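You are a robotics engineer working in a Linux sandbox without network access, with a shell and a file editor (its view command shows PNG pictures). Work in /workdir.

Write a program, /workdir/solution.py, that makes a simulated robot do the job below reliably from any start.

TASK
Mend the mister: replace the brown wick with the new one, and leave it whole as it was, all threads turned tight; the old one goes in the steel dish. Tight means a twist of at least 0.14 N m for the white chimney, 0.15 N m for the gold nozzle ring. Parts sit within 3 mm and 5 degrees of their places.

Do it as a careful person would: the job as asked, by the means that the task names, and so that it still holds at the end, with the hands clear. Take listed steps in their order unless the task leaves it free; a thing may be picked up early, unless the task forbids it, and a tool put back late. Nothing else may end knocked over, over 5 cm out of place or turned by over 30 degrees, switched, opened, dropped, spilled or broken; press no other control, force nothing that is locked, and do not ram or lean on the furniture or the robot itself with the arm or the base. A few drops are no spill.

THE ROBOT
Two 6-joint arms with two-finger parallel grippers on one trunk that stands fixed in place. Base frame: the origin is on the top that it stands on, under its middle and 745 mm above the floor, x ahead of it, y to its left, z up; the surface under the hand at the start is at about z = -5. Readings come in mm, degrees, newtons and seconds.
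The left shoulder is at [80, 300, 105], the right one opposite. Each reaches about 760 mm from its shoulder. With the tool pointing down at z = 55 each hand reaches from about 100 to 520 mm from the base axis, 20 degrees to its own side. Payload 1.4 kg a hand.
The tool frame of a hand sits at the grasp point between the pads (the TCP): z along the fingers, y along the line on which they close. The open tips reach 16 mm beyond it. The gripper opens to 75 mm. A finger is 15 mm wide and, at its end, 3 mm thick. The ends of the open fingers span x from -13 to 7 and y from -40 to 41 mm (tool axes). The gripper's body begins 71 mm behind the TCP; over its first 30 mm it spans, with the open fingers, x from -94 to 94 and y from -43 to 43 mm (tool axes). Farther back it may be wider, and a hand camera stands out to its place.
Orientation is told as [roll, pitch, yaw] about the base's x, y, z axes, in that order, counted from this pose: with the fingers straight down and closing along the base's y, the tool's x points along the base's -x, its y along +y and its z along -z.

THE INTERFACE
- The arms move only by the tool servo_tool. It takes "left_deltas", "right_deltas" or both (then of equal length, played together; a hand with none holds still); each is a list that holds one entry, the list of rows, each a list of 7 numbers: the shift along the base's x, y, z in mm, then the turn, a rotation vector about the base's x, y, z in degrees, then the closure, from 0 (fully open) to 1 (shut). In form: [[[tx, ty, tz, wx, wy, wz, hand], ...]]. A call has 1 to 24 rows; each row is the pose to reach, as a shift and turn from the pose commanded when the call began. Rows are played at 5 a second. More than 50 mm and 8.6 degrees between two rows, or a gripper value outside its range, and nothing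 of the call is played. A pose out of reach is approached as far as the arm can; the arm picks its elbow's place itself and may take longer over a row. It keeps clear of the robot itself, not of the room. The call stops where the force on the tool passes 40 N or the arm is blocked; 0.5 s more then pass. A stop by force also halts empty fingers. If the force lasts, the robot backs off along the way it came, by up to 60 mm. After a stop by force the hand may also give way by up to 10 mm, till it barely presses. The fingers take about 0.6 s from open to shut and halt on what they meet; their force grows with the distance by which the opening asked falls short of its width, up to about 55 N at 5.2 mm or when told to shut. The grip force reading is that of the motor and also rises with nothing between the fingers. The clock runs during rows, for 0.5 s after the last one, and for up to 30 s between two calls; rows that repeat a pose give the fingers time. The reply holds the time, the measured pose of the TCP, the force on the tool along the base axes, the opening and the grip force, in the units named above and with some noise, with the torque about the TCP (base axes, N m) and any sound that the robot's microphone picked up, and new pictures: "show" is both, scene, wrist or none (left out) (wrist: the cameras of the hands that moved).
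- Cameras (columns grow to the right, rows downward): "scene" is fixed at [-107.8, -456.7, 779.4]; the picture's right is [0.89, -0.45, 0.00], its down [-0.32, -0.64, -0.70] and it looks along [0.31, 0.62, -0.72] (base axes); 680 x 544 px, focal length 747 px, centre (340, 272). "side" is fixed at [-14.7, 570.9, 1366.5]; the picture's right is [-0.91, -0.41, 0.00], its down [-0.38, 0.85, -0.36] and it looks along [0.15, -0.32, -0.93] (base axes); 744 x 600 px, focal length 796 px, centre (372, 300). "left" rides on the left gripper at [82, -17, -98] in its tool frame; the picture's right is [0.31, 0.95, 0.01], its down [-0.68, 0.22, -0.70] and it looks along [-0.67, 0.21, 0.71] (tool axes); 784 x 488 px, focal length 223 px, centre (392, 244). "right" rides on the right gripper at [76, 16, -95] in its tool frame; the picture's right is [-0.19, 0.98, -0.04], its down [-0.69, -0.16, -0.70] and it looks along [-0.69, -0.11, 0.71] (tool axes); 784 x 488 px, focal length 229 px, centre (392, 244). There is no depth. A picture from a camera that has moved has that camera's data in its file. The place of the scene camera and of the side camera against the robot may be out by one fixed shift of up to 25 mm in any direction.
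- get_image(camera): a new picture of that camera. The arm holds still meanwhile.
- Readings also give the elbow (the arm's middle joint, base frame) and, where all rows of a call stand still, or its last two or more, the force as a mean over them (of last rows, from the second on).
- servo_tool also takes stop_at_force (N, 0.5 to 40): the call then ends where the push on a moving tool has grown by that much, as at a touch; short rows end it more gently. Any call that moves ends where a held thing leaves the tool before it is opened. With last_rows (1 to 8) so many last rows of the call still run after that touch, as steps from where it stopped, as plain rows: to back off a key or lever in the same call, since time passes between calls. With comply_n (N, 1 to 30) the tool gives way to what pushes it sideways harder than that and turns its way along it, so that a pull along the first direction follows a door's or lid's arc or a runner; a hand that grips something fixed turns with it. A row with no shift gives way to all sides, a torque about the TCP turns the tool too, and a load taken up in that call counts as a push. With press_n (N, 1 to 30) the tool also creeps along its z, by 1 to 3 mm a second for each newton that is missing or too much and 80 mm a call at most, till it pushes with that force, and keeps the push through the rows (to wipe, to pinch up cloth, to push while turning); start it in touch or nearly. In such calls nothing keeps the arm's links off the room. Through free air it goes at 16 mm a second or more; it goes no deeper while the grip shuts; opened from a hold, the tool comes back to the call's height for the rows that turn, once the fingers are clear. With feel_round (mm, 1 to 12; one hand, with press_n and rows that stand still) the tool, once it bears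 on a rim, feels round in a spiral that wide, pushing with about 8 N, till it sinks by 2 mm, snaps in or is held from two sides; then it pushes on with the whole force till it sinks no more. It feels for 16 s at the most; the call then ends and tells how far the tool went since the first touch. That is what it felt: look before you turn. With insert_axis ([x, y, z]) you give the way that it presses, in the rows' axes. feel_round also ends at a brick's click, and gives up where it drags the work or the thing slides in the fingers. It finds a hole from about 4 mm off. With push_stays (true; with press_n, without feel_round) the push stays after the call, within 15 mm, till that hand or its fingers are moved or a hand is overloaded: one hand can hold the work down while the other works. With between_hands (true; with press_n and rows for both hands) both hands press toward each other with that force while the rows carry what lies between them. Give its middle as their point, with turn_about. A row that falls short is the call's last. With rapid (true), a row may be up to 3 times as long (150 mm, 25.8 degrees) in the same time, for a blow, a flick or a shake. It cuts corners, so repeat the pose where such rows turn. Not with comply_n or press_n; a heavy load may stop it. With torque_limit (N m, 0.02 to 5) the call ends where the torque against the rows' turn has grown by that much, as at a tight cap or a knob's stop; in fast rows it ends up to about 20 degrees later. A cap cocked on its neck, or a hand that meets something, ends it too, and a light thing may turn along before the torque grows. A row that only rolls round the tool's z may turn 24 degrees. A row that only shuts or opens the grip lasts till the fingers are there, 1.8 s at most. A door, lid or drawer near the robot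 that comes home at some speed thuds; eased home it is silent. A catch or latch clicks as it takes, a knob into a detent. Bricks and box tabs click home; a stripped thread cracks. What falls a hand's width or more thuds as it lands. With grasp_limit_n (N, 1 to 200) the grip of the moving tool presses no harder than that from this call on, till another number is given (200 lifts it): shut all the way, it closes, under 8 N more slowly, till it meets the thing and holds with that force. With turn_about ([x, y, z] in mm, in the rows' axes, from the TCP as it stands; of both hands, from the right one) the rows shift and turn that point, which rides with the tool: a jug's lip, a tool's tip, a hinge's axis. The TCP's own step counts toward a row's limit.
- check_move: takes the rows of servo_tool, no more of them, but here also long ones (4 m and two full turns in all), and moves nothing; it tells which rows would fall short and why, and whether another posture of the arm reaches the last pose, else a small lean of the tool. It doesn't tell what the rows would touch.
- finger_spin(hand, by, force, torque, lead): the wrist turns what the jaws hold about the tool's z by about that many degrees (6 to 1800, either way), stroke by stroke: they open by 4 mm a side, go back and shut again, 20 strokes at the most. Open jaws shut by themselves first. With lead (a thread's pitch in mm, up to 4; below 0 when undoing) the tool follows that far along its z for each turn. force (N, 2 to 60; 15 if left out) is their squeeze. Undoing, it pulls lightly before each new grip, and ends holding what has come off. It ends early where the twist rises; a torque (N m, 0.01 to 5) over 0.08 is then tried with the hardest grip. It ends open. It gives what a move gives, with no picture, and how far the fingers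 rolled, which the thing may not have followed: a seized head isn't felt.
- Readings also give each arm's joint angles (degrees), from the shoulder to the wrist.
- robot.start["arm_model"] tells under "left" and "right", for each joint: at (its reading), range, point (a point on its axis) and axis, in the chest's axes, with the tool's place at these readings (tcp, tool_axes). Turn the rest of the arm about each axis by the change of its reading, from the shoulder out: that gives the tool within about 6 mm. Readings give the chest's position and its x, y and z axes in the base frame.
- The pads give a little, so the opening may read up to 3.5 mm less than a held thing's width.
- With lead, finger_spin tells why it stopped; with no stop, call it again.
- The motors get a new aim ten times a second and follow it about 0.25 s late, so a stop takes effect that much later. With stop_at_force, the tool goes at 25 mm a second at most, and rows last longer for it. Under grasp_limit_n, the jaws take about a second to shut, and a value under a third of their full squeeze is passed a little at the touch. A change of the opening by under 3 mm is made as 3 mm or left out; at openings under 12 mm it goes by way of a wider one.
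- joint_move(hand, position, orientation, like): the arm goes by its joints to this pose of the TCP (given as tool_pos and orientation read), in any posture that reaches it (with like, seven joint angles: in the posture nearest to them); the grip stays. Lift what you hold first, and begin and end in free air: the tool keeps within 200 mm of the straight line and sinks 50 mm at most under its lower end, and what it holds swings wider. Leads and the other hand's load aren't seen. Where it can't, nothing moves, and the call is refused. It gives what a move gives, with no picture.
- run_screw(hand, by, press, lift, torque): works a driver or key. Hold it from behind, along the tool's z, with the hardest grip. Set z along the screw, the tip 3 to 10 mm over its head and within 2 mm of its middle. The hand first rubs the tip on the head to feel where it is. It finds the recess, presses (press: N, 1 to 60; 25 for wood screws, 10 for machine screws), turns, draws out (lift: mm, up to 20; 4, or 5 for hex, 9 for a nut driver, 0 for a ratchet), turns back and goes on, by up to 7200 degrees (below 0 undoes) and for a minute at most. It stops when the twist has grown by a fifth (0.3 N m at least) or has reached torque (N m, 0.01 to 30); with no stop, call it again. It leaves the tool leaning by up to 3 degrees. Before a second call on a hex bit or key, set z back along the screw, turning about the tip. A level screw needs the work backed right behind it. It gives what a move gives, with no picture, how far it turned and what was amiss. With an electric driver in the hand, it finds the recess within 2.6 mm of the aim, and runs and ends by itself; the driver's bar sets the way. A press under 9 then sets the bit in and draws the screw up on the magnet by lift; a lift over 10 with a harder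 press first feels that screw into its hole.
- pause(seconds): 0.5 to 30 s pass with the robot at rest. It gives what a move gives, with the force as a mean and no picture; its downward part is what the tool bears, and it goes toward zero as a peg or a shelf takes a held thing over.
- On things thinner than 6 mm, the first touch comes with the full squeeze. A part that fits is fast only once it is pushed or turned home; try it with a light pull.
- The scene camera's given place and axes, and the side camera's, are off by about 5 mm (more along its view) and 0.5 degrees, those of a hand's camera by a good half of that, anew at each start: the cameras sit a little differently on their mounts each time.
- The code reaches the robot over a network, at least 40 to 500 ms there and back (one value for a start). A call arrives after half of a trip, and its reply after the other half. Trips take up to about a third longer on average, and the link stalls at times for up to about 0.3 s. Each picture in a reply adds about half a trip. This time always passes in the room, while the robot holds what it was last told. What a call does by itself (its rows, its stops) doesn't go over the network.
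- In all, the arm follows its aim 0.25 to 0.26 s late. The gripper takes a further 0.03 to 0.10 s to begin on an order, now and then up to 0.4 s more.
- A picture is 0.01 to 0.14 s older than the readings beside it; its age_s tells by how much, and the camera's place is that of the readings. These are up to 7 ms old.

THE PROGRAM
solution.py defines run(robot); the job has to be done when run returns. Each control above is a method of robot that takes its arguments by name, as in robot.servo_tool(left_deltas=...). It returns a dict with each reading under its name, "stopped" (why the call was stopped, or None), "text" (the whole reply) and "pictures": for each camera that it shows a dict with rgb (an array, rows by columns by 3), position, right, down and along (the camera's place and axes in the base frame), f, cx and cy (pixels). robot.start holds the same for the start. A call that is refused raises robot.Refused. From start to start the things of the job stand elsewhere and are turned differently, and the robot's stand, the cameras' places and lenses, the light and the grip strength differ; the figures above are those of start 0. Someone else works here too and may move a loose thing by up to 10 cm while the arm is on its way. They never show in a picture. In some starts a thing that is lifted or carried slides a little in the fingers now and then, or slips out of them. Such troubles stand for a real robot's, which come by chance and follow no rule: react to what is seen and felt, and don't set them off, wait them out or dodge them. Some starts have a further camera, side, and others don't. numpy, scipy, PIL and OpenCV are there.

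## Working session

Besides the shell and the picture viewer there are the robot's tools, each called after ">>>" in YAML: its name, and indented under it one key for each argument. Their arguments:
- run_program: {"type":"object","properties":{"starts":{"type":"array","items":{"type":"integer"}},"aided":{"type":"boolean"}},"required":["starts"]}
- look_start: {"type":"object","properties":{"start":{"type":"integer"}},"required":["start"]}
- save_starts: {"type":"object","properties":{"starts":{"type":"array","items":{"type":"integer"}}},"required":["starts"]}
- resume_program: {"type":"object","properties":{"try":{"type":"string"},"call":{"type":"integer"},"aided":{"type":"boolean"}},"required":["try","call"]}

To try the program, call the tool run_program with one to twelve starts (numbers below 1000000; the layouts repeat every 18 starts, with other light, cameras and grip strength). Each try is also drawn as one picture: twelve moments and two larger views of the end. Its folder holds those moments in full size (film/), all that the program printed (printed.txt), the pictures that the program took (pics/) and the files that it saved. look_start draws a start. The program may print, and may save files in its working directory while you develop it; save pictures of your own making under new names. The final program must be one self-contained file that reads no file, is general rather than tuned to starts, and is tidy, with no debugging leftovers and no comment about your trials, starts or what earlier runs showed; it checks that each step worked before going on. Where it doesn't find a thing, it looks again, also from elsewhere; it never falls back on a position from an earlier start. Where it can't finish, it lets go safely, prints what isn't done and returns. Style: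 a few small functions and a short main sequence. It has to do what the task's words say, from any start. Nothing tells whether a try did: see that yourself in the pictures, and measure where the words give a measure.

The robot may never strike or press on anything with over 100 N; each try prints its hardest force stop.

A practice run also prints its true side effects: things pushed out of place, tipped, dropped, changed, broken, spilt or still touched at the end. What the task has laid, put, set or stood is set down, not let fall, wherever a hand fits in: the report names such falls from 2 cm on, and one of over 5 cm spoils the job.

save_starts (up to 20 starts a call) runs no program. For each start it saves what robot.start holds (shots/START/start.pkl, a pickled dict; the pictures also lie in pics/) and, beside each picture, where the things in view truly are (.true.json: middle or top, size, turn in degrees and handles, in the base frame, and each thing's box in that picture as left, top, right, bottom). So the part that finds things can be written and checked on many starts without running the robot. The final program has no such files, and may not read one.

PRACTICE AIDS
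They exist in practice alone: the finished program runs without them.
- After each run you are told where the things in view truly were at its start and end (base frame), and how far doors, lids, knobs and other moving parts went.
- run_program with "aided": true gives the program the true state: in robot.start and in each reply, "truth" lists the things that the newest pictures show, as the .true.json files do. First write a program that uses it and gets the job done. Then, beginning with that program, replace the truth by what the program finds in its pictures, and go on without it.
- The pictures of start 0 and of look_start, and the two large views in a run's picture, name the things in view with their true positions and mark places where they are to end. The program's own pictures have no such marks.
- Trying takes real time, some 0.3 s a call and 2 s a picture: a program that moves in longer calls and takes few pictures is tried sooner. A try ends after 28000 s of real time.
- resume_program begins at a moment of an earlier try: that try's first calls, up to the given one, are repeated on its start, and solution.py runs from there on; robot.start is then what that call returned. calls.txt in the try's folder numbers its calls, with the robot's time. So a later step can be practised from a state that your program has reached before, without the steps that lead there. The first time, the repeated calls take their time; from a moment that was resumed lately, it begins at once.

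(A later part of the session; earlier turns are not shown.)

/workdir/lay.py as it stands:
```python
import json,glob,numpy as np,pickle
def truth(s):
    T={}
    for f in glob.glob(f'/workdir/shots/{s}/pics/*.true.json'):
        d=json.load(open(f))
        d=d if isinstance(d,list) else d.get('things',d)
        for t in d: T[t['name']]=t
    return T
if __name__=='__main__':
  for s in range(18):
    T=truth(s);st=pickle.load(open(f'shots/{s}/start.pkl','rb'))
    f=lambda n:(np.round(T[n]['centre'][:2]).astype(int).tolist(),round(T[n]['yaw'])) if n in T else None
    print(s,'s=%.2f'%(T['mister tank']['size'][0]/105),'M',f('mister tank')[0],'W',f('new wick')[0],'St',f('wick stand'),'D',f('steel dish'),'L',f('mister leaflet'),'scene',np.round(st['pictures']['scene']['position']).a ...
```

```bash
cd /workdir && cat src/g_job.py
```

```text
# ---------------------------------------------------------------- taking and setting down

TIP = np.array([0.0, 0.0, 15.0])  # between the fingertips, in the tool frame


@dataclass(frozen=True)
class Grip:
    """How a part is handled; lengths at scale 1."""
    tips: float  # the height on the standing part to which the fingertips reach down
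    lying: float  # the height at which it is taken when it does not stand
    width: float
    squeeze: float
    tilts: tuple  # leans of the tool against the standing part, the best first
    press: float = 0  # on a thread: the push that keeps the tank from turning along
    proud: float = 0  # on a thread: how far above its seat the part rests before it is turned


GRIPS = {WICK: Grip(65.5, 70, 9.2, 15, (30, 20, 10, 0, 40)),
         HEAD: Grip(65.5, 74, 24.8, 25, (0, 15, 30, 45)),
         CHIMNEY: Grip(64, 74, 37.8, 200, (0, 12, 24), 16, 5),
         COVER: Grip(106.5, 110, 32.6, 200, (25, 32)),
         RING: Grip(121.3, 124.5, 28.8, 200, (0, 15, 30), 12, 2.7)}


def in_fingers(thing, tilt):
    """The top part of a thing as it should lie in the tool frame."""
    shape = thing.shapes[-1]
    height, depth = (GRIPS[shape].tips, 0) if thing.axis[2] > 0.5 else (GRIPS[shape].lying, 0.27 * shape.radius)
    return thing.part.placed(height, TIP - depth * UP, rot([0, tilt, 0]) @ -UP)


def align(held, turn, goal):
    """The tool pose nearest to `turn` that brings a body in the tool frame to the pose of another."""
    turn = swing(turn @ held.axis, goal.axis) @ turn
    return goal.origin - turn @ held.origin, turn


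def stances(hand, held, goal, rise, skip):
    """Ways to do so: (cost, tool axes, joint pose `rise` higher), the best first."""
    way = bearing(goal.axis)
    turns = (rot(heading(way + 90) * angle(UP, goal.axis)) @ rot(UP * (way + np.arange(0, 360, 10))[:, None])
             @ swing(DOWN @ held.axis, UP) @ DOWN)
    (q, miss), (above, short) = (hand.arm.solve(goal.origin - turns @ held.origin + up * UP, turns, hand.limits) for up in (0, rise))
    gaps = np.minimum(hand.clearance(q, skip, low=True), hand.clearance(above, skip, low=True))
    cost = (np.maximum(45 - gaps, 0) / 10 + np.maximum(20 - gaps, 0) / 5 + short / 3 + (q[:, 5] / 70) ** 2
            + length(above - hand.q) / 200)
    good = (miss < 0.5) & (short < 9) & (gaps > 0) & (np.abs(turns[:, 2, 1]) < 0.1 + np.abs(held.axis[1]))
    return [(cost[i], turns[i], above[i]) for i in np.argsort(cost) if good[i]]


def depth_in(thing):
    """How far the top part of a thing has to rise to be clear of the rest."""
    *rest, shape = thing.shapes
    return thing.scale * (max([s.top for s in rest] + [shape.foot]) - shape.foot)


def grasps(hand, name, for_mister):
    """Ways to take the top part of a thing: (cost, tool axes, joint pose above it, part in the tool frame)."""
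    thing, mister = hand.room.things[name], hand.room.things["mister"]
    shape, ways = thing.shapes[-1], []
    if thing.axis[2] > 0.5:
        rise = max(depth_in(thing), thing.scale * (shape.top - GRIPS[shape].tips)) + 14
        tilts = (0,) if name == "mister" and GRIPS[shape].press else GRIPS[shape].tilts
    else:
        rise = thing.scale * shape.radius + 25
        tilts = (145, -145, 155, -155) if thing.axis[2] < -0.5 else (55, -55, 62, -62, 68, -68, 80, -80, 100, -100)
    for rank, tilt in enumerate(tilts):
        held = in_fingers(thing, tilt)
        onward = stances(hand, held, mister, depth_in(mister.plus(shape)) + 16, ["mister"]) if for_mister else [(0,)]
        if onward:
            ways += [(cost + onward[0][0] + rank, turn, q, held) for cost, turn, q in stances(hand, held, thing, rise, [name])]
    return sorted(ways, key=lambda way: way[0])


def open_for(hand, thing):
    hand.open(GRIPS[thing.shapes[-1]].width * thing.scale + 26)


def reach_for(hand, name, for_mister=False):
    """Bring the open fingers round the top part of a thing; returns the part as it should lie in them."""
    things = hand.room.things
    open_for(hand, things[name])
    for _ in range(4):
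        ways = grasps(hand, name, for_mister) or grasps(hand, name, False)
        _, turn, _, held = ways[hand.travel([way[2] for way in ways])]
        moved = fit_thing(hand.view(), hand, name)
        if moved is not None and moved < 15:
            p, turn = align(held, turn, things[name])
            hand.glide(np.r_[p[:2], hand.p[2]], turn, 2)
            hand.glide(p + (4 if things[name].axis[2] > 0.5 else 9) * UP, turn, 2)
            return held
        find_thing(hand, name)
    raise Failed(f"the {name} could not be reached")


def clasp(hand, name, held):
    """Centre the fingers on the top part of a thing and shut them; returns whether they hold it."""
    things, turn, grip = hand.room.things, hand.turn, GRIPS[held.shapes[0]]
    on_side = abs(things[name].axis[2]) < 0.5
    for _ in range(3):
        if fit_thing(hand.view(), hand, name, unsure_top=name == "mister" and grip.press) is None:
            return False
        p, turn = align(held, turn, things[name])
        miss = length((p - hand.p)[:2])
        hand.glide(p + 3 * on_side * UP, turn)
        if miss < 4:
            break
    if on_side:
        lower(hand, p, turn, 1)
    hand.shut(grip.squeeze)
    return -4 < hand.width - grip.width * held.scale < 2.5


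def pull_off(hand, name):
    """Lift the clasped top part clear of the rest of a thing. Returns False if a thread still holds it."""
    things, p, turn = hand.room.things, hand.p, hand.turn
    thing = things.pop(name)
    part = hand.in_tool(thing.part)
    part = part.placed(GRIPS[part.shapes[0]].lying, part.at(GRIPS[part.shapes[0]].lying) * [1, 0, 1], unit(part.axis * [1, 0, 1]))
    hand.held, hand.held_width = part, hand.width
    if thing.rest.shapes:
        things[name] = thing.rest
    if name == "mister" and GRIPS[part.shapes[0]].press:
        hand.glide(p + 10 * UP, turn, 2)
        rest = locate(hand.view(), thing.rest.shifted(4 * UP), (2, 2, 8), 1.5, [hand.load])[1]
        if rest.origin[2] - thing.origin[2] > 5:
            lower(hand, p, turn, 1)
            things[name] = thing
            return False
        hand.held = hand.held.shifted(GRIPS[part.shapes[0]].proud * part.scale * part.axis)
    hand.move(hand.line(p + (depth_in(thing) + 22) * UP, turn, 5))
    return True


def take(hand, name, for_mister=False):
    for _ in range(3):
        if clasp(hand, name, reach_for(hand, name, for_mister)):
            return pull_off(hand, name)
        let_go(hand)
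    raise Failed(f"the fingers did not get hold of the {name}")


def let_go(hand, over=None):
    """Open the fingers and lift them off a body."""
    hand.open(min(hand.width + 24, 75))
    hand.move(hand.line(hand.p + (max(over.top[2] - hand.p[2], 0) + 35 if over else 45) * UP, hand.turn, 10))


def fit_held(hand, view):
    """Update how the held part lies in the fingers."""
    firm, slid = (locate(view, hand.load, slack, lean, axes=hand.turn) for slack, lean in (((1.5, 0.7, 1.5), 1.5), ((6, 1, 6), 8)))
    share, body = slid if slid[0] > firm[0] + 0.08 else firm
    if share > 0.4:
        hand.held = hand.in_tool(body)


def lower(hand, p, turn, beyond=8):
    """Go down to a pose and a little beyond, till the hand bears on something. Returns the way left to the pose."""
    start, free, lag = hand.p[2], hand.read("ft_force")[2], 0.0
    for _ in range(60):
        z = hand.p[2]
        step = np.clip(min(z - p[2] - 5, start - z - 8), 2, 10)
        hand.play(hand.line(np.r_[p[:2], z - step], turn, 2.6), stop_at_force=12)
        lag, left = max(0.8 * lag + min(step - z + hand.p[2], 2.5), 0), hand.p[2] - p[2]
        if hand.read("ft_force")[2] - free > (5.5 if left < 3 else 12) or lag > 5 or left < -beyond:
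            break
    for _ in range(2):
        push = hand.read("ft_force")[2] - free
        if push > 4:
            hand.play([hand.nudged(push / 4.5 * UP)])
    return left


def free_spots(hand, radius):
    """Places on the table with room for a part, the best first."""
    room = hand.room
    spots = hand.arm.base + grid(*[np.arange(-420, 421, 15)] * 2, [room.table])
    gaps = np.minimum(np.min([room.distance(spots + z * UP) for z in (10, 80)], 0), room.dish.beyond(spots)) - radius
    cost = (np.maximum(75 - gaps, 0) + 0.12 * length(spots - room.things["mister"].origin)
            + 0.2 * np.abs(length(spots - hand.arm.base) - 270) + 2 * np.maximum(radius - room.top.depth(spots), 0))
    order = np.argsort(cost)
    return spots[order[(gaps[order] > 20) & (room.top.depth(spots[order]) > radius - 15)]]


def park(hand):
    """Stand the held part on the table."""
    shape = hand.held.shapes[0]
    goals = [hand.held.placed(shape.foot, spot, UP) for spot in free_spots(hand, shape.radius * hand.held.scale)[:120:4]]
    ways = sorted([(cost + 0.25 * rank, turn, q, goal) for rank, goal in enumerate(goals)
                   for cost, turn, q in stances(hand, hand.held, goal, 30, [])[:2]], key=lambda way: way[0])
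    _, turn, _, goal = ways[hand.travel([way[2] for way in ways])]
    fit_held(hand, hand.view())
    p, turn = align(hand.held, turn, goal)
    hand.glide(p + 8 * UP, turn, 3)
    lower(hand, p, turn, 14)
    hand.room.things[shape.name] = part = hand.load.placed(shape.foot, hand.load.foot, UP)
    let_go(hand, part)


def put_on(hand):
    """Bring the held part to its place on the mister, without letting go."""
    things, shape = hand.room.things, hand.held.shapes[0]
    clear, proud = depth_in(things["mister"].plus(shape)), GRIPS[shape].proud * hand.held.scale
    for attempt in range(5):
        if attempt or shape is COVER:
            find_thing(hand, "mister")
        ways = stances(hand, hand.held, things["mister"], clear + 16, ["mister"])
        turn = ways[hand.travel([way[2] for way in ways])][1]
        for gap in (9, 4):
            view = hand.view()
            fit_held(hand, view)
            if shape is not COVER and fit_thing(view, hand, "mister") is None:
                break
            p, turn = align(hand.held, turn, things["mister"])
            hand.glide(p + (clear + gap) * UP, turn, spot=hand.held.foot)
        else:
            if lower(hand, p + proud * UP, turn) < 3.5:
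                things["mister"], hand.held = things["mister"].plus(shape), None
                return
            hand.move(hand.line(p + (clear + 20) * UP, turn, 5))
    raise Failed(f"the {shape.name} does not go on")


def ways_to_lay(hand, places, level, inside):
    """Tool poses that hold the load about on its side, just above a level, the best first.

    `inside` tells for the load's two ends how well they lie within bounds.
    """
    held, n = hand.held, len(places)
    turns, spare = random_turns(n, 38) @ DOWN, np.maximum(RANDOM.normal(0, 12, n), 0)
    halves, steep = turns @ (held.top - held.middle), np.abs(turns @ held.axis)[:, 2]
    fall = np.abs(halves[:, 2]) + spare
    middles = np.c_[places[:, :2], level + held.shapes[0].radius * held.scale * np.sqrt(1 - steep ** 2) + fall]
    p, within = middles - turns @ held.middle, inside(middles + halves, middles - halves)
    p, turns, fall, steep, within = (x[(within > 14) & (fall < 40)] for x in (p, turns, fall, steep, within))
    (q, miss), (above, short) = (hand.arm.solve(p + up * UP, turns, hand.limits) for up in (0, 45))
    gaps = np.minimum(hand.clearance(q, low=True), hand.clearance(above))
    fingers = (hand.balls(q)[:, LINK_BALLS:LINK_BALLS + 8] @ [0, 0, 1, -1]).min(1) - level
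    cost = (np.maximum(fall, 11) + 40 * np.maximum(steep - 0.35, 0) + 0.8 * np.maximum(18 - gaps, 0)
            + 0.3 * np.maximum(30 - within, 0) + short + np.maximum(6 - fingers, 0))
    return [(p[i], turns[i], above[i]) for i in np.argsort(cost) if miss[i] < 0.5 and gaps[i] > 3 and fingers[i] > 0]


def lay(hand, p, turn):
    hand.glide(p + 10 * UP, turn, 3)
    lower(hand, p, turn, 4)
    hand.open(hand.width + 10)
    hand.move(hand.line(hand.p + 60 * UP, hand.turn, 8))


def lay_in_dish(hand):
    room = hand.room
    if not any(meet_dish(hand, room.dish.centre) for _ in range(4)):
        raise Failed("the dish is not to be seen")
    fit_held(hand, hand.view())
    dish = room.dish
    ways = ways_to_lay(hand, dish.centre + RANDOM.normal(0, 18, (6000, 3)), room.table + DISH_FLOOR,
                       lambda top, foot: -np.maximum(dish.beyond(top), dish.beyond(foot)))
    p, turn, _ = ways[hand.travel([way[2] for way in ways])]
    meet_dish(hand, dish.centre, hand.view())
    lay(hand, p + (room.dish.centre - dish.centre) * [1, 1, 0], turn)


def lay_handy(hand):
    """Lay the held part on its side, its top towards the arm, so that it can be stood up from there."""
    place = free_spots(hand, 50)[0]
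    ways = ways_to_lay(hand, np.tile(place, (8000, 1)), hand.room.table,
                       lambda top, foot: 60 * unit(top - foot) @ unit((hand.arm.base - place) * [1, 1, 0]))
    p, turn, _ = ways[hand.travel([way[2] for way in ways])]
    shape = hand.held.shapes[0]
    lay(hand, p, turn)
    find_loose(hand, shape, place)


# ---------------------------------------------------------------- threads

def stroke_range(hand):
    """The tool's axes at the clockwise end of the widest free turn about the mister, and that turn's size."""
    mister = hand.room.things["mister"]
    turns = rot(UP * (bearing(mister.origin - hand.arm.base) + np.arange(-110, 111, 5))[:, None]) @ DOWN
    q, miss = hand.arm.solve(mister.origin - turns @ in_fingers(mister, 0).origin, turns, hand.limits)
    free = (miss < 0.5) & (np.abs(q[:, 5]) < 108) & (hand.clearance(q, ["mister"]) > 18)
    runs = [(min(np.argmin(np.r_[free[i:], False]) - 1, 35), i) for i in range(len(free))]
    steps, first = max(runs, key=lambda run: (run[0], -abs(run[1] + run[0] / 2 - 22)))
    if steps < 8:
        raise Failed("there is no room to turn the hand")
    return turns[first], 5 * steps


def spin(hand, by, step=7.5, **options):
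    """Turn the tool about the vertical through its fingertips."""
    turns = rot(UP * np.linspace(0, by, 2 + int(abs(by) / step))[1:, None]) @ hand.turn
    return hand.play(hand.arm.solve(hand.p + hand.turn @ TIP - turns @ TIP, turns, hand.limits, hand.q)[0], **options)


def regrip(hand, clockwise):
    """Clasp the mister's top part anew, at the start of a stroke, and bear down. Returns the stroke's size."""
    things = hand.room.things
    held = in_fingers(things["mister"], 0)
    for _ in range(3):
        open_for(hand, things["mister"])
        turn, size = stroke_range(hand)
        p, turn = align(held, rot(UP * size * clockwise) @ turn, things["mister"])
        if length(hand.p - p) > 15 or angle(hand.turn[:, 2], -UP) > 6:
            let_go(hand, things["mister"])
            reach_for(hand, "mister")
            continue
        hand.move(hand.line(p + 2 * UP, hand.turn))
        now, then = ((bearing(-axes[:, 0]) - bearing(p - hand.arm.base) + 180) % 360 for axes in (hand.turn, turn))
        spin(hand, then - now)
        hand.glide(p, turn, 2)
        if clasp(hand, "mister", held):
            hand.servo(np.zeros((3, 6)), press_n=GRIPS[held.shapes[0]].press)
            return size
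        let_go(hand, things["mister"])
        reach_for(hand, "mister")
    raise Failed(f"the fingers did not get hold of the {held.shapes[0].name}")


def unscrew(hand):
    """Undo the mister's top part and lift it off."""
    shape, turned = reach_for(hand, "mister").shapes[0], 0
    while turned < 2200:
        size = regrip(hand, False)
        spin(hand, size, press_n=GRIPS[shape].press)
        turned += size
        if turned > 950 and pull_off(hand, "mister"):
            return
    raise Failed(f"the {shape.name} does not come off")


def tighten(hand, size, press):
    """Turn on in small steps while the twist rises; returns whether it is tight, and the twist as read."""
    twists = [0.0]
    while size > 0 and (len(twists) < 10 or twists[-1] > 0.15):
        step = 2.5 if twists[-1] > 0.18 or len(twists) == 1 else 5
        spin(hand, -step, press_n=press)
        twists.append(hand.read("ft_torque")[2])
        if twists[-1] > 0.45 or min(twists[-2:]) > 0.31:
            return True, twists[-1]
        size -= step
    return False, twists[-1]


def screw_down(hand):
    """Turn the mister's top part till it is tight."""
    shape = hand.room.things["mister"].shapes[-1]
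    press, snug, turned = GRIPS[shape].press, False, 0
    while turned < 2200:
        size = regrip(hand, True)
        if snug:
            tight, twist = tighten(hand, size, press + 4)
            if tight:
                return
            snug, turned = twist > 0.15, turned + 50
        else:
            snug = spin(hand, -size, 7.5 if turned < 300 else 4, press_n=press, torque_limit=0.14)
            turned += size
    raise Failed(f"the {shape.name} does not get tight")


# ---------------------------------------------------------------- checks and mishaps

def sits(view, hand, thing, slack):
    """Whether the top part of a thing shows within some millimetres of its place."""
    rest = thing.rest if STAND in thing.shapes else locate(view, thing.rest, (3, 3, 2), 1, [thing.part])[1]
    seat = rest.plus(thing.shapes[-1]).part
    share, part = locate(view, seat, (2, 2, slack), 2.5, [rest] * (STAND not in thing.shapes))
    return share > FOUND and length(part.middle - seat.middle) < slack and angle(part.axis, UP) < 5


def find_loose(hand, shape, place):
    """Search the table round a place for a part."""
    room = hand.room
    room.floor, place = room.table + 75, np.r_[place[:2], room.table]
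    targets = place + np.vstack([0 * UP, 0 * UP, 170 * heading(np.arange(0, 720, 144))])

    def propose(view):
        return [(score * np.exp(-length(spot - place) / 300), spot) for score, spot in odd_spots(view, room.table + 8)
                if room.air.depth(spot) > 0]

    try:
        search(shape.name, hand, look_round(hand, [], targets), propose, lambda spot: meet_part(hand, shape, spot - 8 * UP))
    finally:
        room.floor = room.table


def find_dropped(hand):
    """Find a part that slipped: back in its seat, or on the table."""
    things, lost, shape = hand.room.things, hand.load, hand.held.shapes[0]
    let_go(hand)
    for name in ("mister", "wick stand"):
        if length((things[name].origin - lost.middle)[:2]) < 70 and (name == "mister" or shape is WICK):
            seated = things[name].plus(shape)
            if sits(hand.look_at(seated.top, 50, 170, [], [name]), hand, seated, 4 + GRIPS[shape].proud):
                things[name] = seated
                return
    find_loose(hand, shape, lost.middle)


def wick_in_dish(hand):
    room, used = hand.room, []
    for _ in range(3):
        view = hand.look_at(room.dish.centre, 70, 200, used)
        if any(room.dish.beyond(spot) < -5 for _, spot in warm_spots(view, room.table + 10, 9)):
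            return True
    return False


def hand_for(hand, *places):
    """The hand to work at some places: this one, unless the other reaches them much better."""
    def strain(h):
        return max(length((place - h.arm.base)[:2]) + 5 * max(85 - rod_distance(0 * UP, h.arm.base, place * [1, 1, 0]), 0)
                   for place in places)

    if strain(hand) < max(strain(hand.other) + 60, 520):
        return hand
    hand.rise()
    return call_in(hand.other)


def call_in(hand):
    """Raise the second hand and bring its frame into line with the first's."""
    things = hand.room.things
    if hand.home is None:
        hand.rise()
        known = things["mister"]
        if not calibrate(hand, (25, 25, 6, 0.004)):
            raise Failed(f"the {hand.side} hand does not see the mister")
        if length(known.origin - things["mister"].origin) < 35:
            hand.arm.shift, things["mister"] = known.origin - things["mister"].origin, known
            hand.correct(hand.offset)
    return hand


@contextmanager
def working(hand, *places):
    """Lends the hand that suits the places, and finds again what slips out of it."""
    worker = hand_for(hand, *places)
    try:
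        yield worker
    except Slipped:
        find_dropped(worker)
    if worker is not hand:
        worker.rise()


# ---------------------------------------------------------------- the job

def take_off(hand, shape):
    """Take the mister's top part off and stand it on the table."""
    for _ in range(3):
        with working(hand, hand.room.things["mister"].origin) as worker:
            if GRIPS[shape].press:
                unscrew(worker)
            else:
                take(worker, "mister")
            park(worker)
        if shape.name in hand.room.things:
            return
    raise Failed(f"the {shape.name} keeps slipping")


def discard_wick(hand):
    room = hand.room
    for _ in range(4):
        name = WICK.name if WICK.name in room.things else "mister"
        with working(hand, room.things[name].middle, room.dish.centre) as worker:
            take(worker, name)
            lay_in_dish(worker)
            if not wick_in_dish(worker):
                find_loose(worker, WICK, room.dish.centre)
        if WICK.name in room.things and room.dish.beyond(room.things[WICK.name].middle) < 0:
            del room.things[WICK.name]
        if WICK.name not in room.things and WICK not in room.things["mister"].shapes:
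            return
    raise Failed("the old wick did not get into the dish")


def put_back(hand, shape):
    """Put a part on the mister, screw it down if it has a thread, and see that it sits."""
    things = hand.room.things
    for _ in range(6):
        if shape not in things["mister"].shapes:
            name = shape.name if shape.name in things else "wick stand"
            with working(hand, things[name].middle, things["mister"].origin) as worker:
                take(worker, name, True)
                if not stances(worker, worker.held, things["mister"], 16, ["mister"]):
                    lay_handy(worker)
                    continue
                put_on(worker)
                if not GRIPS[shape].press or worker is not hand:
                    let_go(worker, things["mister"])
        if shape in things["mister"].shapes:
            if GRIPS[shape].press:
                screw_down(hand)
                let_go(hand, things["mister"])
            used = []
            if any(sits(hand.look_at(things["mister"].part.middle, 60, 170, used, ["mister"]), hand, things["mister"], 3) for _ in range(3)):
                return
            take_off(hand, shape)
    raise Failed(f"the {shape.name} does not sit")


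def give_up(hands):
    """Set down what is held and lift the hands clear, as far as that is possible."""
    for hand in hands:
        if hand.home is not None:
            with suppress(Failed, Slipped, hand.robot.Refused):
                if hand.held:
                    (lay_handy if WICK in hand.held.shapes else park)(hand)
            with suppress(Failed, hand.robot.Refused):
                let_go(hand)
                hand.rise()


def run(robot):
    room = Room()
    left, right = hands = [Hand(robot, side, room) for side in ("left", "right")]
    left.other, right.other = right, left
    try:
        hand = explore(robot, hands)
        for shape in (RING, COVER, CHIMNEY, HEAD):
            take_off(hand, shape)
        discard_wick(hand)
        for shape in (WICK, HEAD, CHIMNEY, COVER, RING):
            put_back(hand, shape)
        hand.rise()
    except (Failed, robot.Refused) as trouble:
        print(f"The mister is not mended: {trouble}.")
        give_up(hands)
```

```bash
cd /workdir && cat dev_plan.py exp/dbg.py build.py ed.py dv.py t1.py
```

```text
"""Planning check on a perfect kinematic fake robot with perfect vision."""
import sys,pickle,time,traceback
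import sol
from sol import *
from lay import truth
np.set_printoptions(precision=1,suppress=True,linewidth=200)
class Fake:
    Refused=KeyError
    def __init__(s,st):
        s.start=st;s.r={k:v for k,v in st.items() if k not in('pictures',)};s.arm={k:Arm(st,k) for k in('left','right')};s.n=0;s.w=None;s.rows=0
    def get_image(s,camera): s.n+=1;return s.start
    def servo_tool(s,**k):
        side='left' if 'left_deltas' in k else 'right';rows=np.array(k[side+'_deltas'][0]);A=s.arm[side];r=s.r=dict(s.r);s.rows+=len(rows)
        assert len(rows)<=24
        z=np.vstack([np.zeros(7),rows]);R=rot(z[:,3:6]);assert length(np.diff(z[:,:3],axis=0)).max()<50 and length(rotvec(R[1:]@R[:-1].transpose(0,2,1))).max()<8.6,'row'
        p0=np.array(r[side+'_tool_pos']);R0=Rotation.from_euler('xyz',r[side+'_orientation'],degrees=True).as_matrix()@DOWN
        q=np.array(r[side+'_joint angles'])[A.used]
        for row in rows[::3].tolist()+[rows[-1]]: q=A.solve(p0+row[:3],rot(row[3:6])@R0,A.range,q)[0][0]
        (p,),(T,),_,_=A.chain(q[None]);r[side+'_tool_pos']=p;r[side+'_orientation']=Rotation.from_matrix(T@DOWN).as_euler('xyz',degrees=True)
        r[side+'_joint angles']=np.insert(q,2,0);r[side+'_width']=75*(1-rows[-1][6]) if rows[-1][6]<1 else s.w
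        r['stopped']='tq' if 'torque_limit' in k else None;r[side+'_ft_torque']=[0,0,1];return r
def go(s,jit=0):
    T=truth(s);st=pickle.load(open(f'shots/{s}/start.pkl','rb'));rb=Fake(st);out=[];rng=np.random.default_rng(s+jit)
    Hand.FRICTION=np.zeros(6)
    def explore(robot,hands):
        room=hands[0].room;t=T['mister tank'];sc=t['size'][0]/105;o=np.r_[t['centre'][:2],t['foot_top_z'][0]];room.table=room.floor=o[2]
        room.things['mister']=Body(STACK,o,UP,sc);room.cover(o,60,170)
        w=np.r_[T['new wick']['centre'][:2],o[2]-3*sc];room.things['wick stand']=Body((STAND,WICK),w,UP,sc);room.cover(w,20,110)
        d=T['steel dish'];room.dish=Dish(np.r_[d['centre'][:2],o[2]+21],d['yaw'],d['size'][:2]);room.cover(room.dish.centre,45,120)
        l=T.get('mister leaflet',{'centre':[-194,-256],'yaw':100});room.leaflet=(np.r_[l['centre'][:2],o[2]],rot(UP*l['yaw']));room.cover(room.leaflet[0]+LEAFLET@room.leaflet[1].T,-10,0)
        h=min(hands,key=lambda h:length(h.arm.base-o));h.rise();out.append(h.side[0]);return h
    sol.explore=explore;sol.fit_thing=lambda *a,**k:0.0;sol.sits=lambda *a:True;sol.wick_in_dish=lambda h:True;sol.locate=lambda v,g,*a,**k:(1,g);sol.fit_held=lambda *a:None;sol.meet_dish=lambda *a:True
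    sol.calibrate=lambda *a:out.append('OTHER') or True
    Hand.view=lambda h:None
    def lower(h,p,turn,*a):
        h.move(h.line(p,turn));out.append('\n   %s@%s g%.0f'%(h.held.shapes[0].name[:6],h.load.foot[:2].round(),h.clearance(h.q[None],['mister'],True)[0])+(' fall%.0f'%(h.load.middle[2]-h.room.table-13) if h.held.shapes[0] is WICK else ''));return 0
    sol.lower=lower
    def cl(h,n,held):
        rb.w=GRIPS[held.shapes[0]].width*held.scale;x='[t%.0f g%.0f]'%(angle(held.axis,-UP),h.clearance(h.q[None],[n],True)[0])
        if n!='mister' or not GRIPS[held.shapes[0]].press: out.append(x)
        return clasp(h,n,held)
    sol.clasp=cl
    def sr(*a):
        r=stroke_range(*a)
        if r[1]<175 and 'R%d'%r[1] not in out: out.append('R%d'%r[1])
        return r
    sol.stroke_range=sr
    t0=time.time()
    try: run(rb)
    except Exception: out.append(traceback.format_exc()[-600:])
    print(s,' '.join(out).replace('\n   ','| '),'rows',rb.rows,'%.0fs'%(time.time()-t0),flush=True)
for s in sys.argv[1:]: go(int(s))
import pickle, time, traceback, os, zlib
np.set_printoptions(precision=1, suppress=True, linewidth=200)
LOG = []; TRUE = {}; OUT = []; STATE = {}
def say(*a): OUT.append('%4d %5.0f ' % (len(LOG) - 1, STATE.get('clock', 0)) + ' '.join(str(x) for x in a))
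class Logged:
    def __init__(s, r): s.r = r; s.start = r.start; s.Refused = r.Refused; s.keep('start', {}, r.start)
    def keep(s, n, k, r):
        LOG.append((n, k, {a: b for a, b in r.items() if a != 'arm_model' or n == 'start'}))
        STATE['clock'] = r.get('clock', STATE.get('clock', 0))
        for t in r.get('truth', []) or []: TRUE[t['name']] = dict(t, i=len(LOG) - 1)
        odd = [l for l in r.get('text', '').split('\n') if l.strip() and not l.startswith(('left_', 'right_', 'chest', 'clock', 'left joints', 'right joints'))]
        if r.get('stopped') or any(w in ' '.join(odd) for w in ('sound', 'heard', 'thud', 'crack', 'click', 'short')): say('      !', r.get('stopped'), '|', ' '.join(odd)[:230] if not r.get('stopped') or 'sound' in ' '.join(odd) else '')
    def __getattr__(s, n):
        def f(**k):
            r = getattr(s.r, n)(**k); s.keep(n, k, r); return r
        return f
NAMES = {'mister': 'mister tank', 'wick stand': 'new wick', 'mist head': 'black mist head', 'chimney': 'white chimney', 'cover': 'wooden cover', 'nozzle ring': 'gold nozzle ring'}
def tr(name):
    t = TRUE.get(NAMES.get(name, name))
    return '' if not t else 'T%s t%s y%s%s' % (np.array(t['centre']), t.get('tilt'), t['yaw'], '' if t['i'] == len(LOG) - 1 else ' old')
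def wrap(name, after=None, before=None, owner=None):
    g = globals(); f = getattr(owner, name) if owner else g[name]
    def w(*a, **k):
        if before: say(name, before(*a, **k))
        r = f(*a, **k)
        if after: say('  ', name, after(r, *a, **k))
        return r
    setattr(owner, name, w) if owner else g.__setitem__(name, w)
FITS = []
_locate = locate
def locate(view, guess, *a, **k):
    r = _locate(view, guess, *a, **k); STATE['share'] = r[0]; STATE.setdefault('shares', []).append(round(float(r[0]), 2))
    FITS.append((view.i, view.eye, view.axes, view.hidden.copy() if not FITS or FITS[-1][0] != view.i else None, guess, a, k, r)); return r
_vi = View.__init__
def vi(s, p): _vi(s, p); s.i = len(LOG) - 1
View.__init__ = vi
def ft(h): return 'F%s Tz%.2f w%.1f' % (h.read('ft_force'), h.read('ft_torque')[2], h.width)
def mid(b, name): return replace(b, shapes=b.shapes[:1] if name == 'mister' else b.shapes[-1:]).middle
def tip(h): return h.p + h.turn @ TIP
wrap('fit_thing', lambda r, v, h, n, radius=0, **k: '%s r%d %.2f moved %s at %s %s' % (n, radius, STATE['share'], r if r is None else round(r, 1), mid(h.room.things[n], n), tr(n)))
wrap('fit_held', lambda r, h, v: '%s %s tool %s ax %s world %s %s' % (h.held.shapes[0].name, STATE['shares'][-2:], h.held.middle, np.degrees(h.held.axis[:2]), h.load.middle, tr(h.held.shapes[0].name if h.held.shapes[0] is not WICK else 'new wick' if 'wick stand' in h.room.things and len(h.room.things['wick stand'].shapes) == 1 else 'brown wick')))
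wrap('fit_offsets', lambda r, h, looks, *a: '%d %.2f off %s at %s s %.3f misfit %.1f %s s %.3f' % (len(looks), STATE['share'], r[0], mid(r[1], 'mister'), r[1].scale, r[2], tr('mister'), TRUE.get('mister tank', {'size': [0]})['size'][0] / 105))
wrap('find_leaflet', lambda r, *a: '%.2f %s %d %s' % (r[0], r[1], r[2], tr('mister leaflet')))
_fd = find_dish
def find_dish(*a): r = _fd(*a); STATE['dish'] = r; return r
wrap('meet_dish', lambda r, h, p, v=None: '%s at %s: %.2f %s %s %s %s' % (r, p, STATE['dish'][0], STATE['dish'][1].centre, STATE['dish'][1].yaw, np.array(STATE['dish'][1].size), tr('steel dish')))
wrap('meet_stand', None, lambda h, p: p)
wrap('meet_mister', None, lambda h, v, p: p)
def freeze(x):
    if isinstance(x, Shape): return ('@S', x.name)
    if isinstance(x, (Body, Dish, Area, Room, Arm, Hand)): return ('@O', type(x).__name__, {k: freeze(v) for k, v in vars(x).items() if k not in ('robot', 'other', 'reply') and not (k == 'room')})
    if isinstance(x, (list, tuple)): return type(x)(freeze(y) for y in x)
    if isinstance(x, dict): return {a: freeze(b) for a, b in x.items()}
    return x
def thaw(x):
    if isinstance(x, tuple) and x and isinstance(x[0], str) and x[0] == '@S': return {s.name: s for s in STACK + (STAND,)}[x[1]]
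    if isinstance(x, tuple) and x and isinstance(x[0], str) and x[0] == '@O':
        o = object.__new__(globals()[x[1]]); o.__dict__.update(thaw(x[2])); return o
    if isinstance(x, (list, tuple)): return type(x)(thaw(y) for y in x)
    if isinstance(x, dict): return {a: thaw(b) for a, b in x.items()}
    return x
SNAPS = {}
def snap(step):
    def f(h, s=None):
        SNAPS[len(LOG) - 1] = (step, s and s.name, freeze([h.room, h, h.other]), LOG[-1][2] if 'clock' in LOG[-1][2] and 'left_width' in LOG[-1][2] else h.reply)
        return (s.name if s else '') + ' =========='
    return f
for n in ('take_off', 'discard_wick', 'put_back'): wrap(n, None, snap(n))
wrap('sits', lambda r, v, h, t, sl: '%s %s %s off %s lean %.1f' % (t.shapes[-1].name, r, STATE['shares'][-2:], FITS[-1][7][1].middle - FITS[-1][4].middle, angle(FITS[-1][7][1].axis, UP)))
wrap('pull_off', lambda r, h, n: '%s %s' % (r, '%.2f dz %.1f' % (STATE['share'], FITS[-1][7][1].origin[2] - FITS[-1][4].origin[2] + 4) if n == 'mister' and GRIPS[h.held.shapes[0]].press else ''))
wrap('find_dropped', None, lambda h: 'SLIP %s at %s' % (h.held.shapes[0].name, h.load.middle))
wrap('meet_part', lambda r, h, s, p: '%s at %s best %.2f %s | %s' % (r, p, max(STATE['shares'][-12:]), (h.room.things[s.name].middle, h.room.things[s.name].axis) if r else '', tr(s.name) if s is not WICK else tr('brown wick') + tr('new wick')))
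wrap('call_in', None, lambda h: h.side)
wrap('lay_handy', None, lambda h: '')
wrap('wick_in_dish', lambda r, h: '%s %s %s' % (r, [(round(float(a), 2), round(float(h.room.dish.beyond(b)))) for a, b in STATE['warm'] if h.room.dish.beyond(b) < 10], tr('brown wick')))
_ws = warm_spots
def warm_spots(*a): STATE['warm'] = _ws(*a); return STATE['warm']
wrap('give_up', None, lambda h: 'FAILED ' + traceback.format_exc()[-700:])
wrap('reach_for', lambda r, h, n, *a: 'q %s tilt %.0f gap %.0f' % (h.q.round(), angle(r.axis, -UP), h.clearance(h.q[None], [n], True)[0]))
wrap('clasp', lambda r, h, n, held: '%s %s miss %s' % (r, ft(h), h.in_tool(h.room.things[n]).at(GRIPS[held.shapes[0]].tips) - TIP))
wrap('spin', lambda r, h, by, *a, **k: '%d %s %s tip %s' % (by, k.get('press_n', ''), ft(h), tip(h)) if k else '')
_lower = lower
def lower(h, p, turn, *b):
    steps = []; play = h.play
    def pl(*a, **k):
        r = play(*a, **k); steps.append('%.1f(%.1f)%+.0f' % (h.p[2] - p[2], length((h.p - p)[:2]), h.read('ft_force')[2])); return r
    h.play = pl
    try: return _lower(h, p, turn, *b)
    finally: del h.play; say('   lower', ' '.join(steps))
_run = run
def run(robot):
    t0 = time.process_time()
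    try: _run(Logged(robot)); say('END')
    except Exception: say('EXC', traceback.format_exc()[-900:])
    finally:
        open('dbg.txt', 'w').write('\n'.join(l for l in OUT if not l.endswith('spin ')) + '\n')
        for i, (n, k, r) in enumerate(LOG):
            for c in r.get('pictures', {}).values(): c['png'] = cv2.imencode('.png', np.asarray(c.pop('rgb'), np.uint8))[1]
        def plain(x):
            if isinstance(x, Body): return ('B', [s.name for s in x.shapes], x.origin, x.axis, x.scale)
            if isinstance(x, (list, tuple)): return [plain(y) for y in x]
            if isinstance(x, dict): return {a: plain(b) for a, b in x.items()}
            if isinstance(x, np.ndarray) and x.dtype == np.uint8: return cv2.imencode('.png', x)[1]
            return x
        pickle.dump((LOG, plain(FITS)), open('log.pkl', 'wb')); pickle.dump({k: v[:3] for k, v in SNAPS.items()}, open('snaps.pkl', 'wb'))
        print([l.split('SLIP')[1][:12] for l in OUT if 'SLIP' in l], OUT[-1][-200:], 'cpu %.0f' % (time.process_time() - t0), 'pics', sum(n == 'get_image' for n, _, _ in LOG))
import glob,sys
src=''.join(open(f).read() for f in sorted(glob.glob('/workdir/src/*.py'))).rstrip()+'\n'
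open('/workdir/sol.py','w').write(src)
if len(sys.argv)>1:
    extra=''.join('\n\n'+open(f).read() for f in sys.argv[1:] if f!='final')
    open('/workdir/solution.py','w').write(src+extra)
def sub(f,a,b,n=1):
    import glob
    f=glob.glob(f'/workdir/src/{f}*')[0] if len(f)==1 else f
    s=open(f).read(); assert s.count(a)>=1,(f,a); open(f,'w').write(s.replace(a,b,n))
def between(f,a,b,new):
    import glob
    f=glob.glob(f'/workdir/src/{f}*')[0] if len(f)==1 else f
    s=open(f).read(); i=s.index(a); j=s.index(b,i+1) if b else len(s); open(f,'w').write(s[:i]+new+s[j:])
"""Load a debug run: LOG, FITS; helpers to rebuild views and draw fits."""
from viz import *
from sol import *
import sys
SH={s.name:s for s in STACK+(STAND,)}
def unplain(x):
    if isinstance(x,(list,tuple)) and len(x)==5 and isinstance(x[0],str) and x[0]=='B': return Body(tuple(SH[n] for n in x[1]),*x[2:])
    if isinstance(x,(list,tuple)): return [unplain(y) for y in x]
    if isinstance(x,dict): return {a:unplain(b) for a,b in x.items()}
    return x
class Run:
    def __init__(s,run):
        import glob
        s.dir=run if '/' in run else glob.glob(f'/workdir/runs/{run}*')[0];s.LOG,F=pickle.load(open(s.dir+'/log.pkl','rb'));s.FITS=unplain(F)
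    def pic(s,i,cam=None):
        P=s.LOG[i][2]['pictures'];c=dict(P[cam] if cam else list(P.values())[0]);c['rgb']=cv2.imdecode(c['png'],1);return c
    def view(s,i):
        F=[f for f in s.FITS if f[0]==i];v=View(s.pic(i))
        if F: v.eye,v.axes=F[0][1],F[0][2];v.hidden=cv2.imdecode(F[0][3],0)
        return v
    def truth(s,i): return {t['name']:t for t in s.LOG[i][2].get('truth',[])}
    def drawn(s,i,size=150,gain=1.5,last=2):
        c=s.pic(i);F=[f for f in s.FITS if f[0]==i]
        if not F: return Image.fromarray(c['rgb']).resize((2*size,int(2*size*.62)))
        v=s.view(i);B={tuple(x.name for x in f[7][1].shapes):f[7][1] for f in F};B=list(B.values())
        uv=np.vstack([v.project(v.outline(b,[o for o in B if o is not b],5)[0]) for b in B]);uv=uv[v.read(v.hidden,uv)[1]]
        if len(uv)<3: return Image.fromarray(c['rgb']).resize((2*size,int(2*size*.62)))
        c0=(uv.min(0)+uv.max(0))/2;R=max(np.ptp(uv,axis=0).max()/2+8,45);return crop(c,(*(c0-R),*(c0+R)),size/R,[uv],gain)
if __name__=='__main__':
    r=Run(sys.argv[1]);full='f' in sys.argv[2:];I=[int(a) for a in sys.argv[2:] if a!='f']
    montage([Image.fromarray(np.clip(r.pic(i)['rgb']*1.4,0,255).astype(np.uint8)) if full else r.drawn(i) for i in I],'m1.png',min(len(I),2 if full else 5),0.75 if full and len(I)>1 else 1,I)
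from sol import *
import pickle
from lay import truth
np.set_printoptions(precision=0,suppress=True,linewidth=200)
class F:
    def __init__(s,st): s.start=st
for s in (11,9):
    st=pickle.load(open(f'shots/{s}/start.pkl','rb'));room=Room();L,R=Hand(F(st),'left',room),Hand(F(st),'right',room);L.other=R
    T=truth(s);t=T['mister tank'];sc=t['size'][0]/105;o=np.r_[t['centre'][:2],t['foot_top_z'][0]];room.floor=o[2];room.cover(o,60,170)
    L.width=60
    for shapes,tilt,rise in ((STACK[:5],25,105),(STACK[:5],20,105),(STACK[:4],0,0)):
        m=Body(shapes,o,UP,sc);held=in_fingers(m,tilt);turns=rot(UP*(bearing(o-L.arm.base)+np.arange(-120,121,20))[:,None])@swing(DOWN@held.axis,UP)@DOWN
        for up in {0,rise}:
            q,miss=L.arm.solve(o-turns@held.origin+up*UP,turns,L.limits);b=L.balls(q);c,r=b[...,:3],b[...,3]
            g1=(rod_distance(c,L.arm.base,c[:,:1])-r-36)[:,LINK_BALLS:];g2=(rod_distance(c,c[:,:1],c[:,5:6])-r-36)[:,LINK_BALLS:]
            print(s,tilt,up,'miss',miss,'\n   base',g1.min(1),'upper',g2.min(1),'ball',g2.argmin(1),'\n   all',L.clearance(q),'j3',q[:,2])
```

```bash
cd /workdir && python3 build.py exp/dbg.py && export OMP_NUM_THREADS=1 OPENBLAS_NUM_THREADS=1 && (timeout 550 python3 dev_plan.py 0 1 2 3 4 5 6 7 8 > o1.txt 2>&1 & timeout 550 python3 dev_plan.py 9 10 11 12 13 14 15 16 17 > o2.txt 2>&1; wait); cat o1.txt o2.txt
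```

```text
0 l | nozzle@[285. 150.] g37 [t25 g76] | cover@[285. 300.] g50 | chimne@[315.  60.] g45 [t0 g68] | mist h@[285. -60.] g39 [t30 g67] | wick@[287. 531.] g14 fall9 [t30 g41] | wick@[179.  45.] g66 fall31 [t0 g43] | mist h@[179.  45.] g74 [t0 g46] | chimne@[179.  45.] g87 [t25 g46] | cover@[179.  45.] g55 [t0 g42] | nozzle@[179.  45.] g86 rows 1510 9s
1 l | nozzle@[285. 150.] g37 [t25 g50] | cover@[165.  90.] g49 | chimne@[405. 210.] g47 [t0 g69] | mist h@[420. 345.] g39 [t30 g53] | wick@[606. 310.] g14 fall11 [t20 g36] | wick@[295. 314.] g49 fall38 [t0 g30] | mist h@[295. 314.] g64 [t0 g54] | chimne@[295. 314.] g64 [t25 g49] | cover@[295. 314.] g54 [t0 g44] | nozzle@[295. 314.] g62 rows 1551 9s
2 l | nozzle@[150.  45.] g37 [t25 g80] | cover@[480.  75.] g70 | chimne@[255.  60.] g43 [t0 g62] | mist h@[330. 300.] g40 [t30 g51] | wick@[778.  30.] g11 fall12 [t30 g47] | wick@[339. 163.] g50 fall33 [t0 g37] | mist h@[339. 163.] g61 [t0 g46] | chimne@[339. 163.] g53 [t25 g60] | cover@[339. 163.] g24 [t0 g39] | nozzle@[339. 163.] g107 rows 1533 9s
The mister is not mended: the left arm has no free way.
3 l | nozzle@[150.  15.] g37 [t25 g23] rows 477 1s
4 r | nozzle@[255.  45.] g37 [t25 g71] | cover@[165. 105.] g36 | chimne@[270. -60.] g38 [t0 g58] | mist h@[ 390. -210.] g34 OTHER [t20 g51] | wick@[181. 434.] g5 fall10 [t30 g44] | wick@[140. -49.] g61 fall35 [t0 g36] | mist h@[140. -49.] g59 [t0 g37] | chimne@[140. -49.] g62 [t25 g61] | cover@[140. -49.] g37 [t0 g38] | nozzle@[140. -49.] g74 rows 1673 9s
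5 l | nozzle@[255. 345.] g31 [t25 g98] | cover@[480. 120.] g73 | chimne@[330. 105.] g43 [t0 g64] | mist h@[150.  15.] g37 [t30 g81] | wick@[742. 167.] g15 fall13 [t30 g43] | wick@[375. 241.] g76 fall33 [t0 g27] | mist h@[375. 241.] g64 [t0 g45] | chimne@[375. 241.] g65 [t25 g54] | cover@[375. 241.] g95 [t15 g36] | nozzle@[375. 241.] g118 rows 1651 10s
6 l | nozzle@[270. 135.] g37 [t25 g72] | cover@[315. 240.] g46 | chimne@[ 195. -105.] g39 [t0 g65] | mist h@[270.  30.] g26 [t30 g53] | wick@[245. 462.] g16 fall12 OTHER [t30 g45] | wick@[152.  42.] g48 fall35 [t0 g24] | mist h@[152.  42.] g73 [t12 g45] | chimne@[152.  42.] g71 [t25 g50] | cover@[152.  42.] g46 [t0 g42] | nozzle@[152.  42.] g77 rows 1629 9s
7 l | nozzle@[315. 180.] g37 [t25 g69] | cover@[450. 195.] g67 | chimne@[285.  75.] g46 [t0 g64] | mist h@[210. 345.] g40 [t30 g52] | wick@[679. 341.] g13 fall12 [t30 g40] | wick@[349. 330.] g56 fall34 [t0 g32] | mist h@[349. 330.] g73 [t0 g51] | chimne@[349. 330.] g68 [t25 g79] | cover@[349. 330.] g72 [t0 g44] | nozzle@[349. 330.] g80 rows 1563 9s
8 l | nozzle@[330. 345.] g37 [t25 g57] | cover@[225. 300.] g45 | chimne@[195. 180.] g21 [t0 g48] | mist h@[120. -30.] g19 [t30 g54] | wick@[247. 503.] g10 fall10 OTHER [t30 g16] | wick@[112.  81.] g56 fall34 [t0 g11] | mist h@[112.  81.] g53 [t0 g11] | chimne@[112.  81.] g50 [t25 g43] | cover@[112.  81.] g28 [t0 g44] | nozzle@[112.  81.] g57 rows 1682 10s
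9 l | nozzle@[315. 255.] g37 [t25 g17] | cover@[225.  30.] g35 | chimne@[330. 345.] g43 [t0 g56] | mist h@[315. 165.] g27 [t30 g40] | wick@[225. 474.] g12 fall16 [t30 g49] | wick@[186. 173.] g40 fall37 [t0 g27] | mist h@[186. 173.] g48 [t0 g38] | chimne@[186. 173.] g48 [t25 g46] | cover@[186. 173.] g17 [t0 g38] | nozzle@[186. 173.] g48 rows 1575 11s
10 l | nozzle@[255.  30.] g37 [t25 g53] | cover@[300. -75.] g40 | chimne@[180. 495.] g46 [t0 g55] | mist h@[120.  45.] g20 [t30 g48] | wick@[ -5. 531.] g17 fall12 [t30 g63] | wick@[167. 155.] g48 fall37 [t0 g15] | mist h@[167. 155.] g55 [t0 g40] | chimne@[167. 155.] g55 [t25 g72] | cover@[167. 155.] g48 [t15 g44] | nozzle@[167. 155.] g49 rows 1685 10s
11 l | nozzle@[330. 255.] g37 [t32 g1] | cover@[345. 135.] g51 R80 | chimne@[255. 330.] g36 [t0 g46] | mist h@[210.  75.] g29 [t0 g46] | wick@[665. 178.] g9 fall10 [t0 g34] | wick@[193. 202.] g45 fall34 [t0 g23] | mist h@[193. 202.] g45 [t0 g36] | chimne@[193. 202.] g46 [t32 g58] | cover@[193. 202.] g1 [t0 g38] | nozzle@[193. 202.] g58 rows 1572 10s
12 l | nozzle@[240. 195.] g37 [t25 g51] | cover@[240. 375.] g48 | chimne@[255. 120.] g30 [t0 g54] | mist h@[240.  -0.] g40 [t30 g54] | wick@[128. 575.] g17 fall13 [t30 g41] | wick@[145.  75.] g54 fall33 [t0 g34] | mist h@[145.  75.] g65 [t0 g31] | chimne@[145.  75.] g72 [t25 g49] | cover@[145.  75.] g48 [t0 g44] | nozzle@[145.  75.] g63 rows 1570 10s
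13 l | nozzle@[225. 225.] g37 [t25 g51] | cover@[330. -75.] g48 | chimne@[240. 330.] g46 [t0 g58] | mist h@[240. 165.] g22 [t30 g49] | wick@[119. 502.] g8 fall8 [t30 g55] | wick@[180.  86.] g51 fall33 [t0 g23] | mist h@[180.  86.] g61 [t0 g49] | chimne@[180.  86.] g57 [t25 g47] | cover@[180.  86.] g27 [t0 g38] | nozzle@[180.  86.] g64 rows 1597 10s
14 r | nozzle@[ 240. -270.] g37 [t25 g48] | cover@[330. 105.] g50 | chimne@[ 270. -360.] g46 [t0 g79] | mist h@[165. -15.] g34 [t30 g46] | wick@[128. 143.] g19 fall12 [t30 g48] | wick@[ 220. -111.] g46 fall33 [t0 g39] | mist h@[ 220. -111.] g68 [t0 g45] | chimne@[ 220. -111.] g79 [t25 g62] | cover@[ 220. -111.] g45 [t0 g41] | nozzle@[ 220. -111.] g76 rows 1614 9s
15 l | nozzle@[285. 150.] g37 [t25 g46] | cover@[315. 270.] g52 | chimne@[285.  15.] g46 [t0 g57] | mist h@[210. 180.] g24 [t30 g59] | wick@[270. 522.] g8 fall7 [t20 g59] | wick@[148.  77.] g47 fall33 [t15 g20] | mist h@[148.  77.] g53 [t0 g51] | chimne@[148.  77.] g57 [t25 g47] | cover@[148.  77.] g46 [t0 g44] | nozzle@[148.  77.] g56 rows 1570 9s
16 l | nozzle@[195.   0.] g37 [t25 g21] | cover@[255. 315.] g49 | chimne@[255.  75.] g34 [t0 g48] | mist h@[120.  30.] g25 [t30 g48] | wick@[168. 564.] g12 fall12 OTHER [t30 g46] | wick@[163. 147.] g64 fall36 [t0 g19] | mist h@[163. 147.] g48 [t0 g39] | chimne@[163. 147.] g49 [t25 g48] | cover@[163. 147.] g20 [t0 g44] | nozzle@[163. 147.] g58 rows 1600 9s
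The mister is not mended: the right arm has no free way.
17 r | nozzle@[ 210. -195.] g37 [t25 g85] rows 496 1s
```

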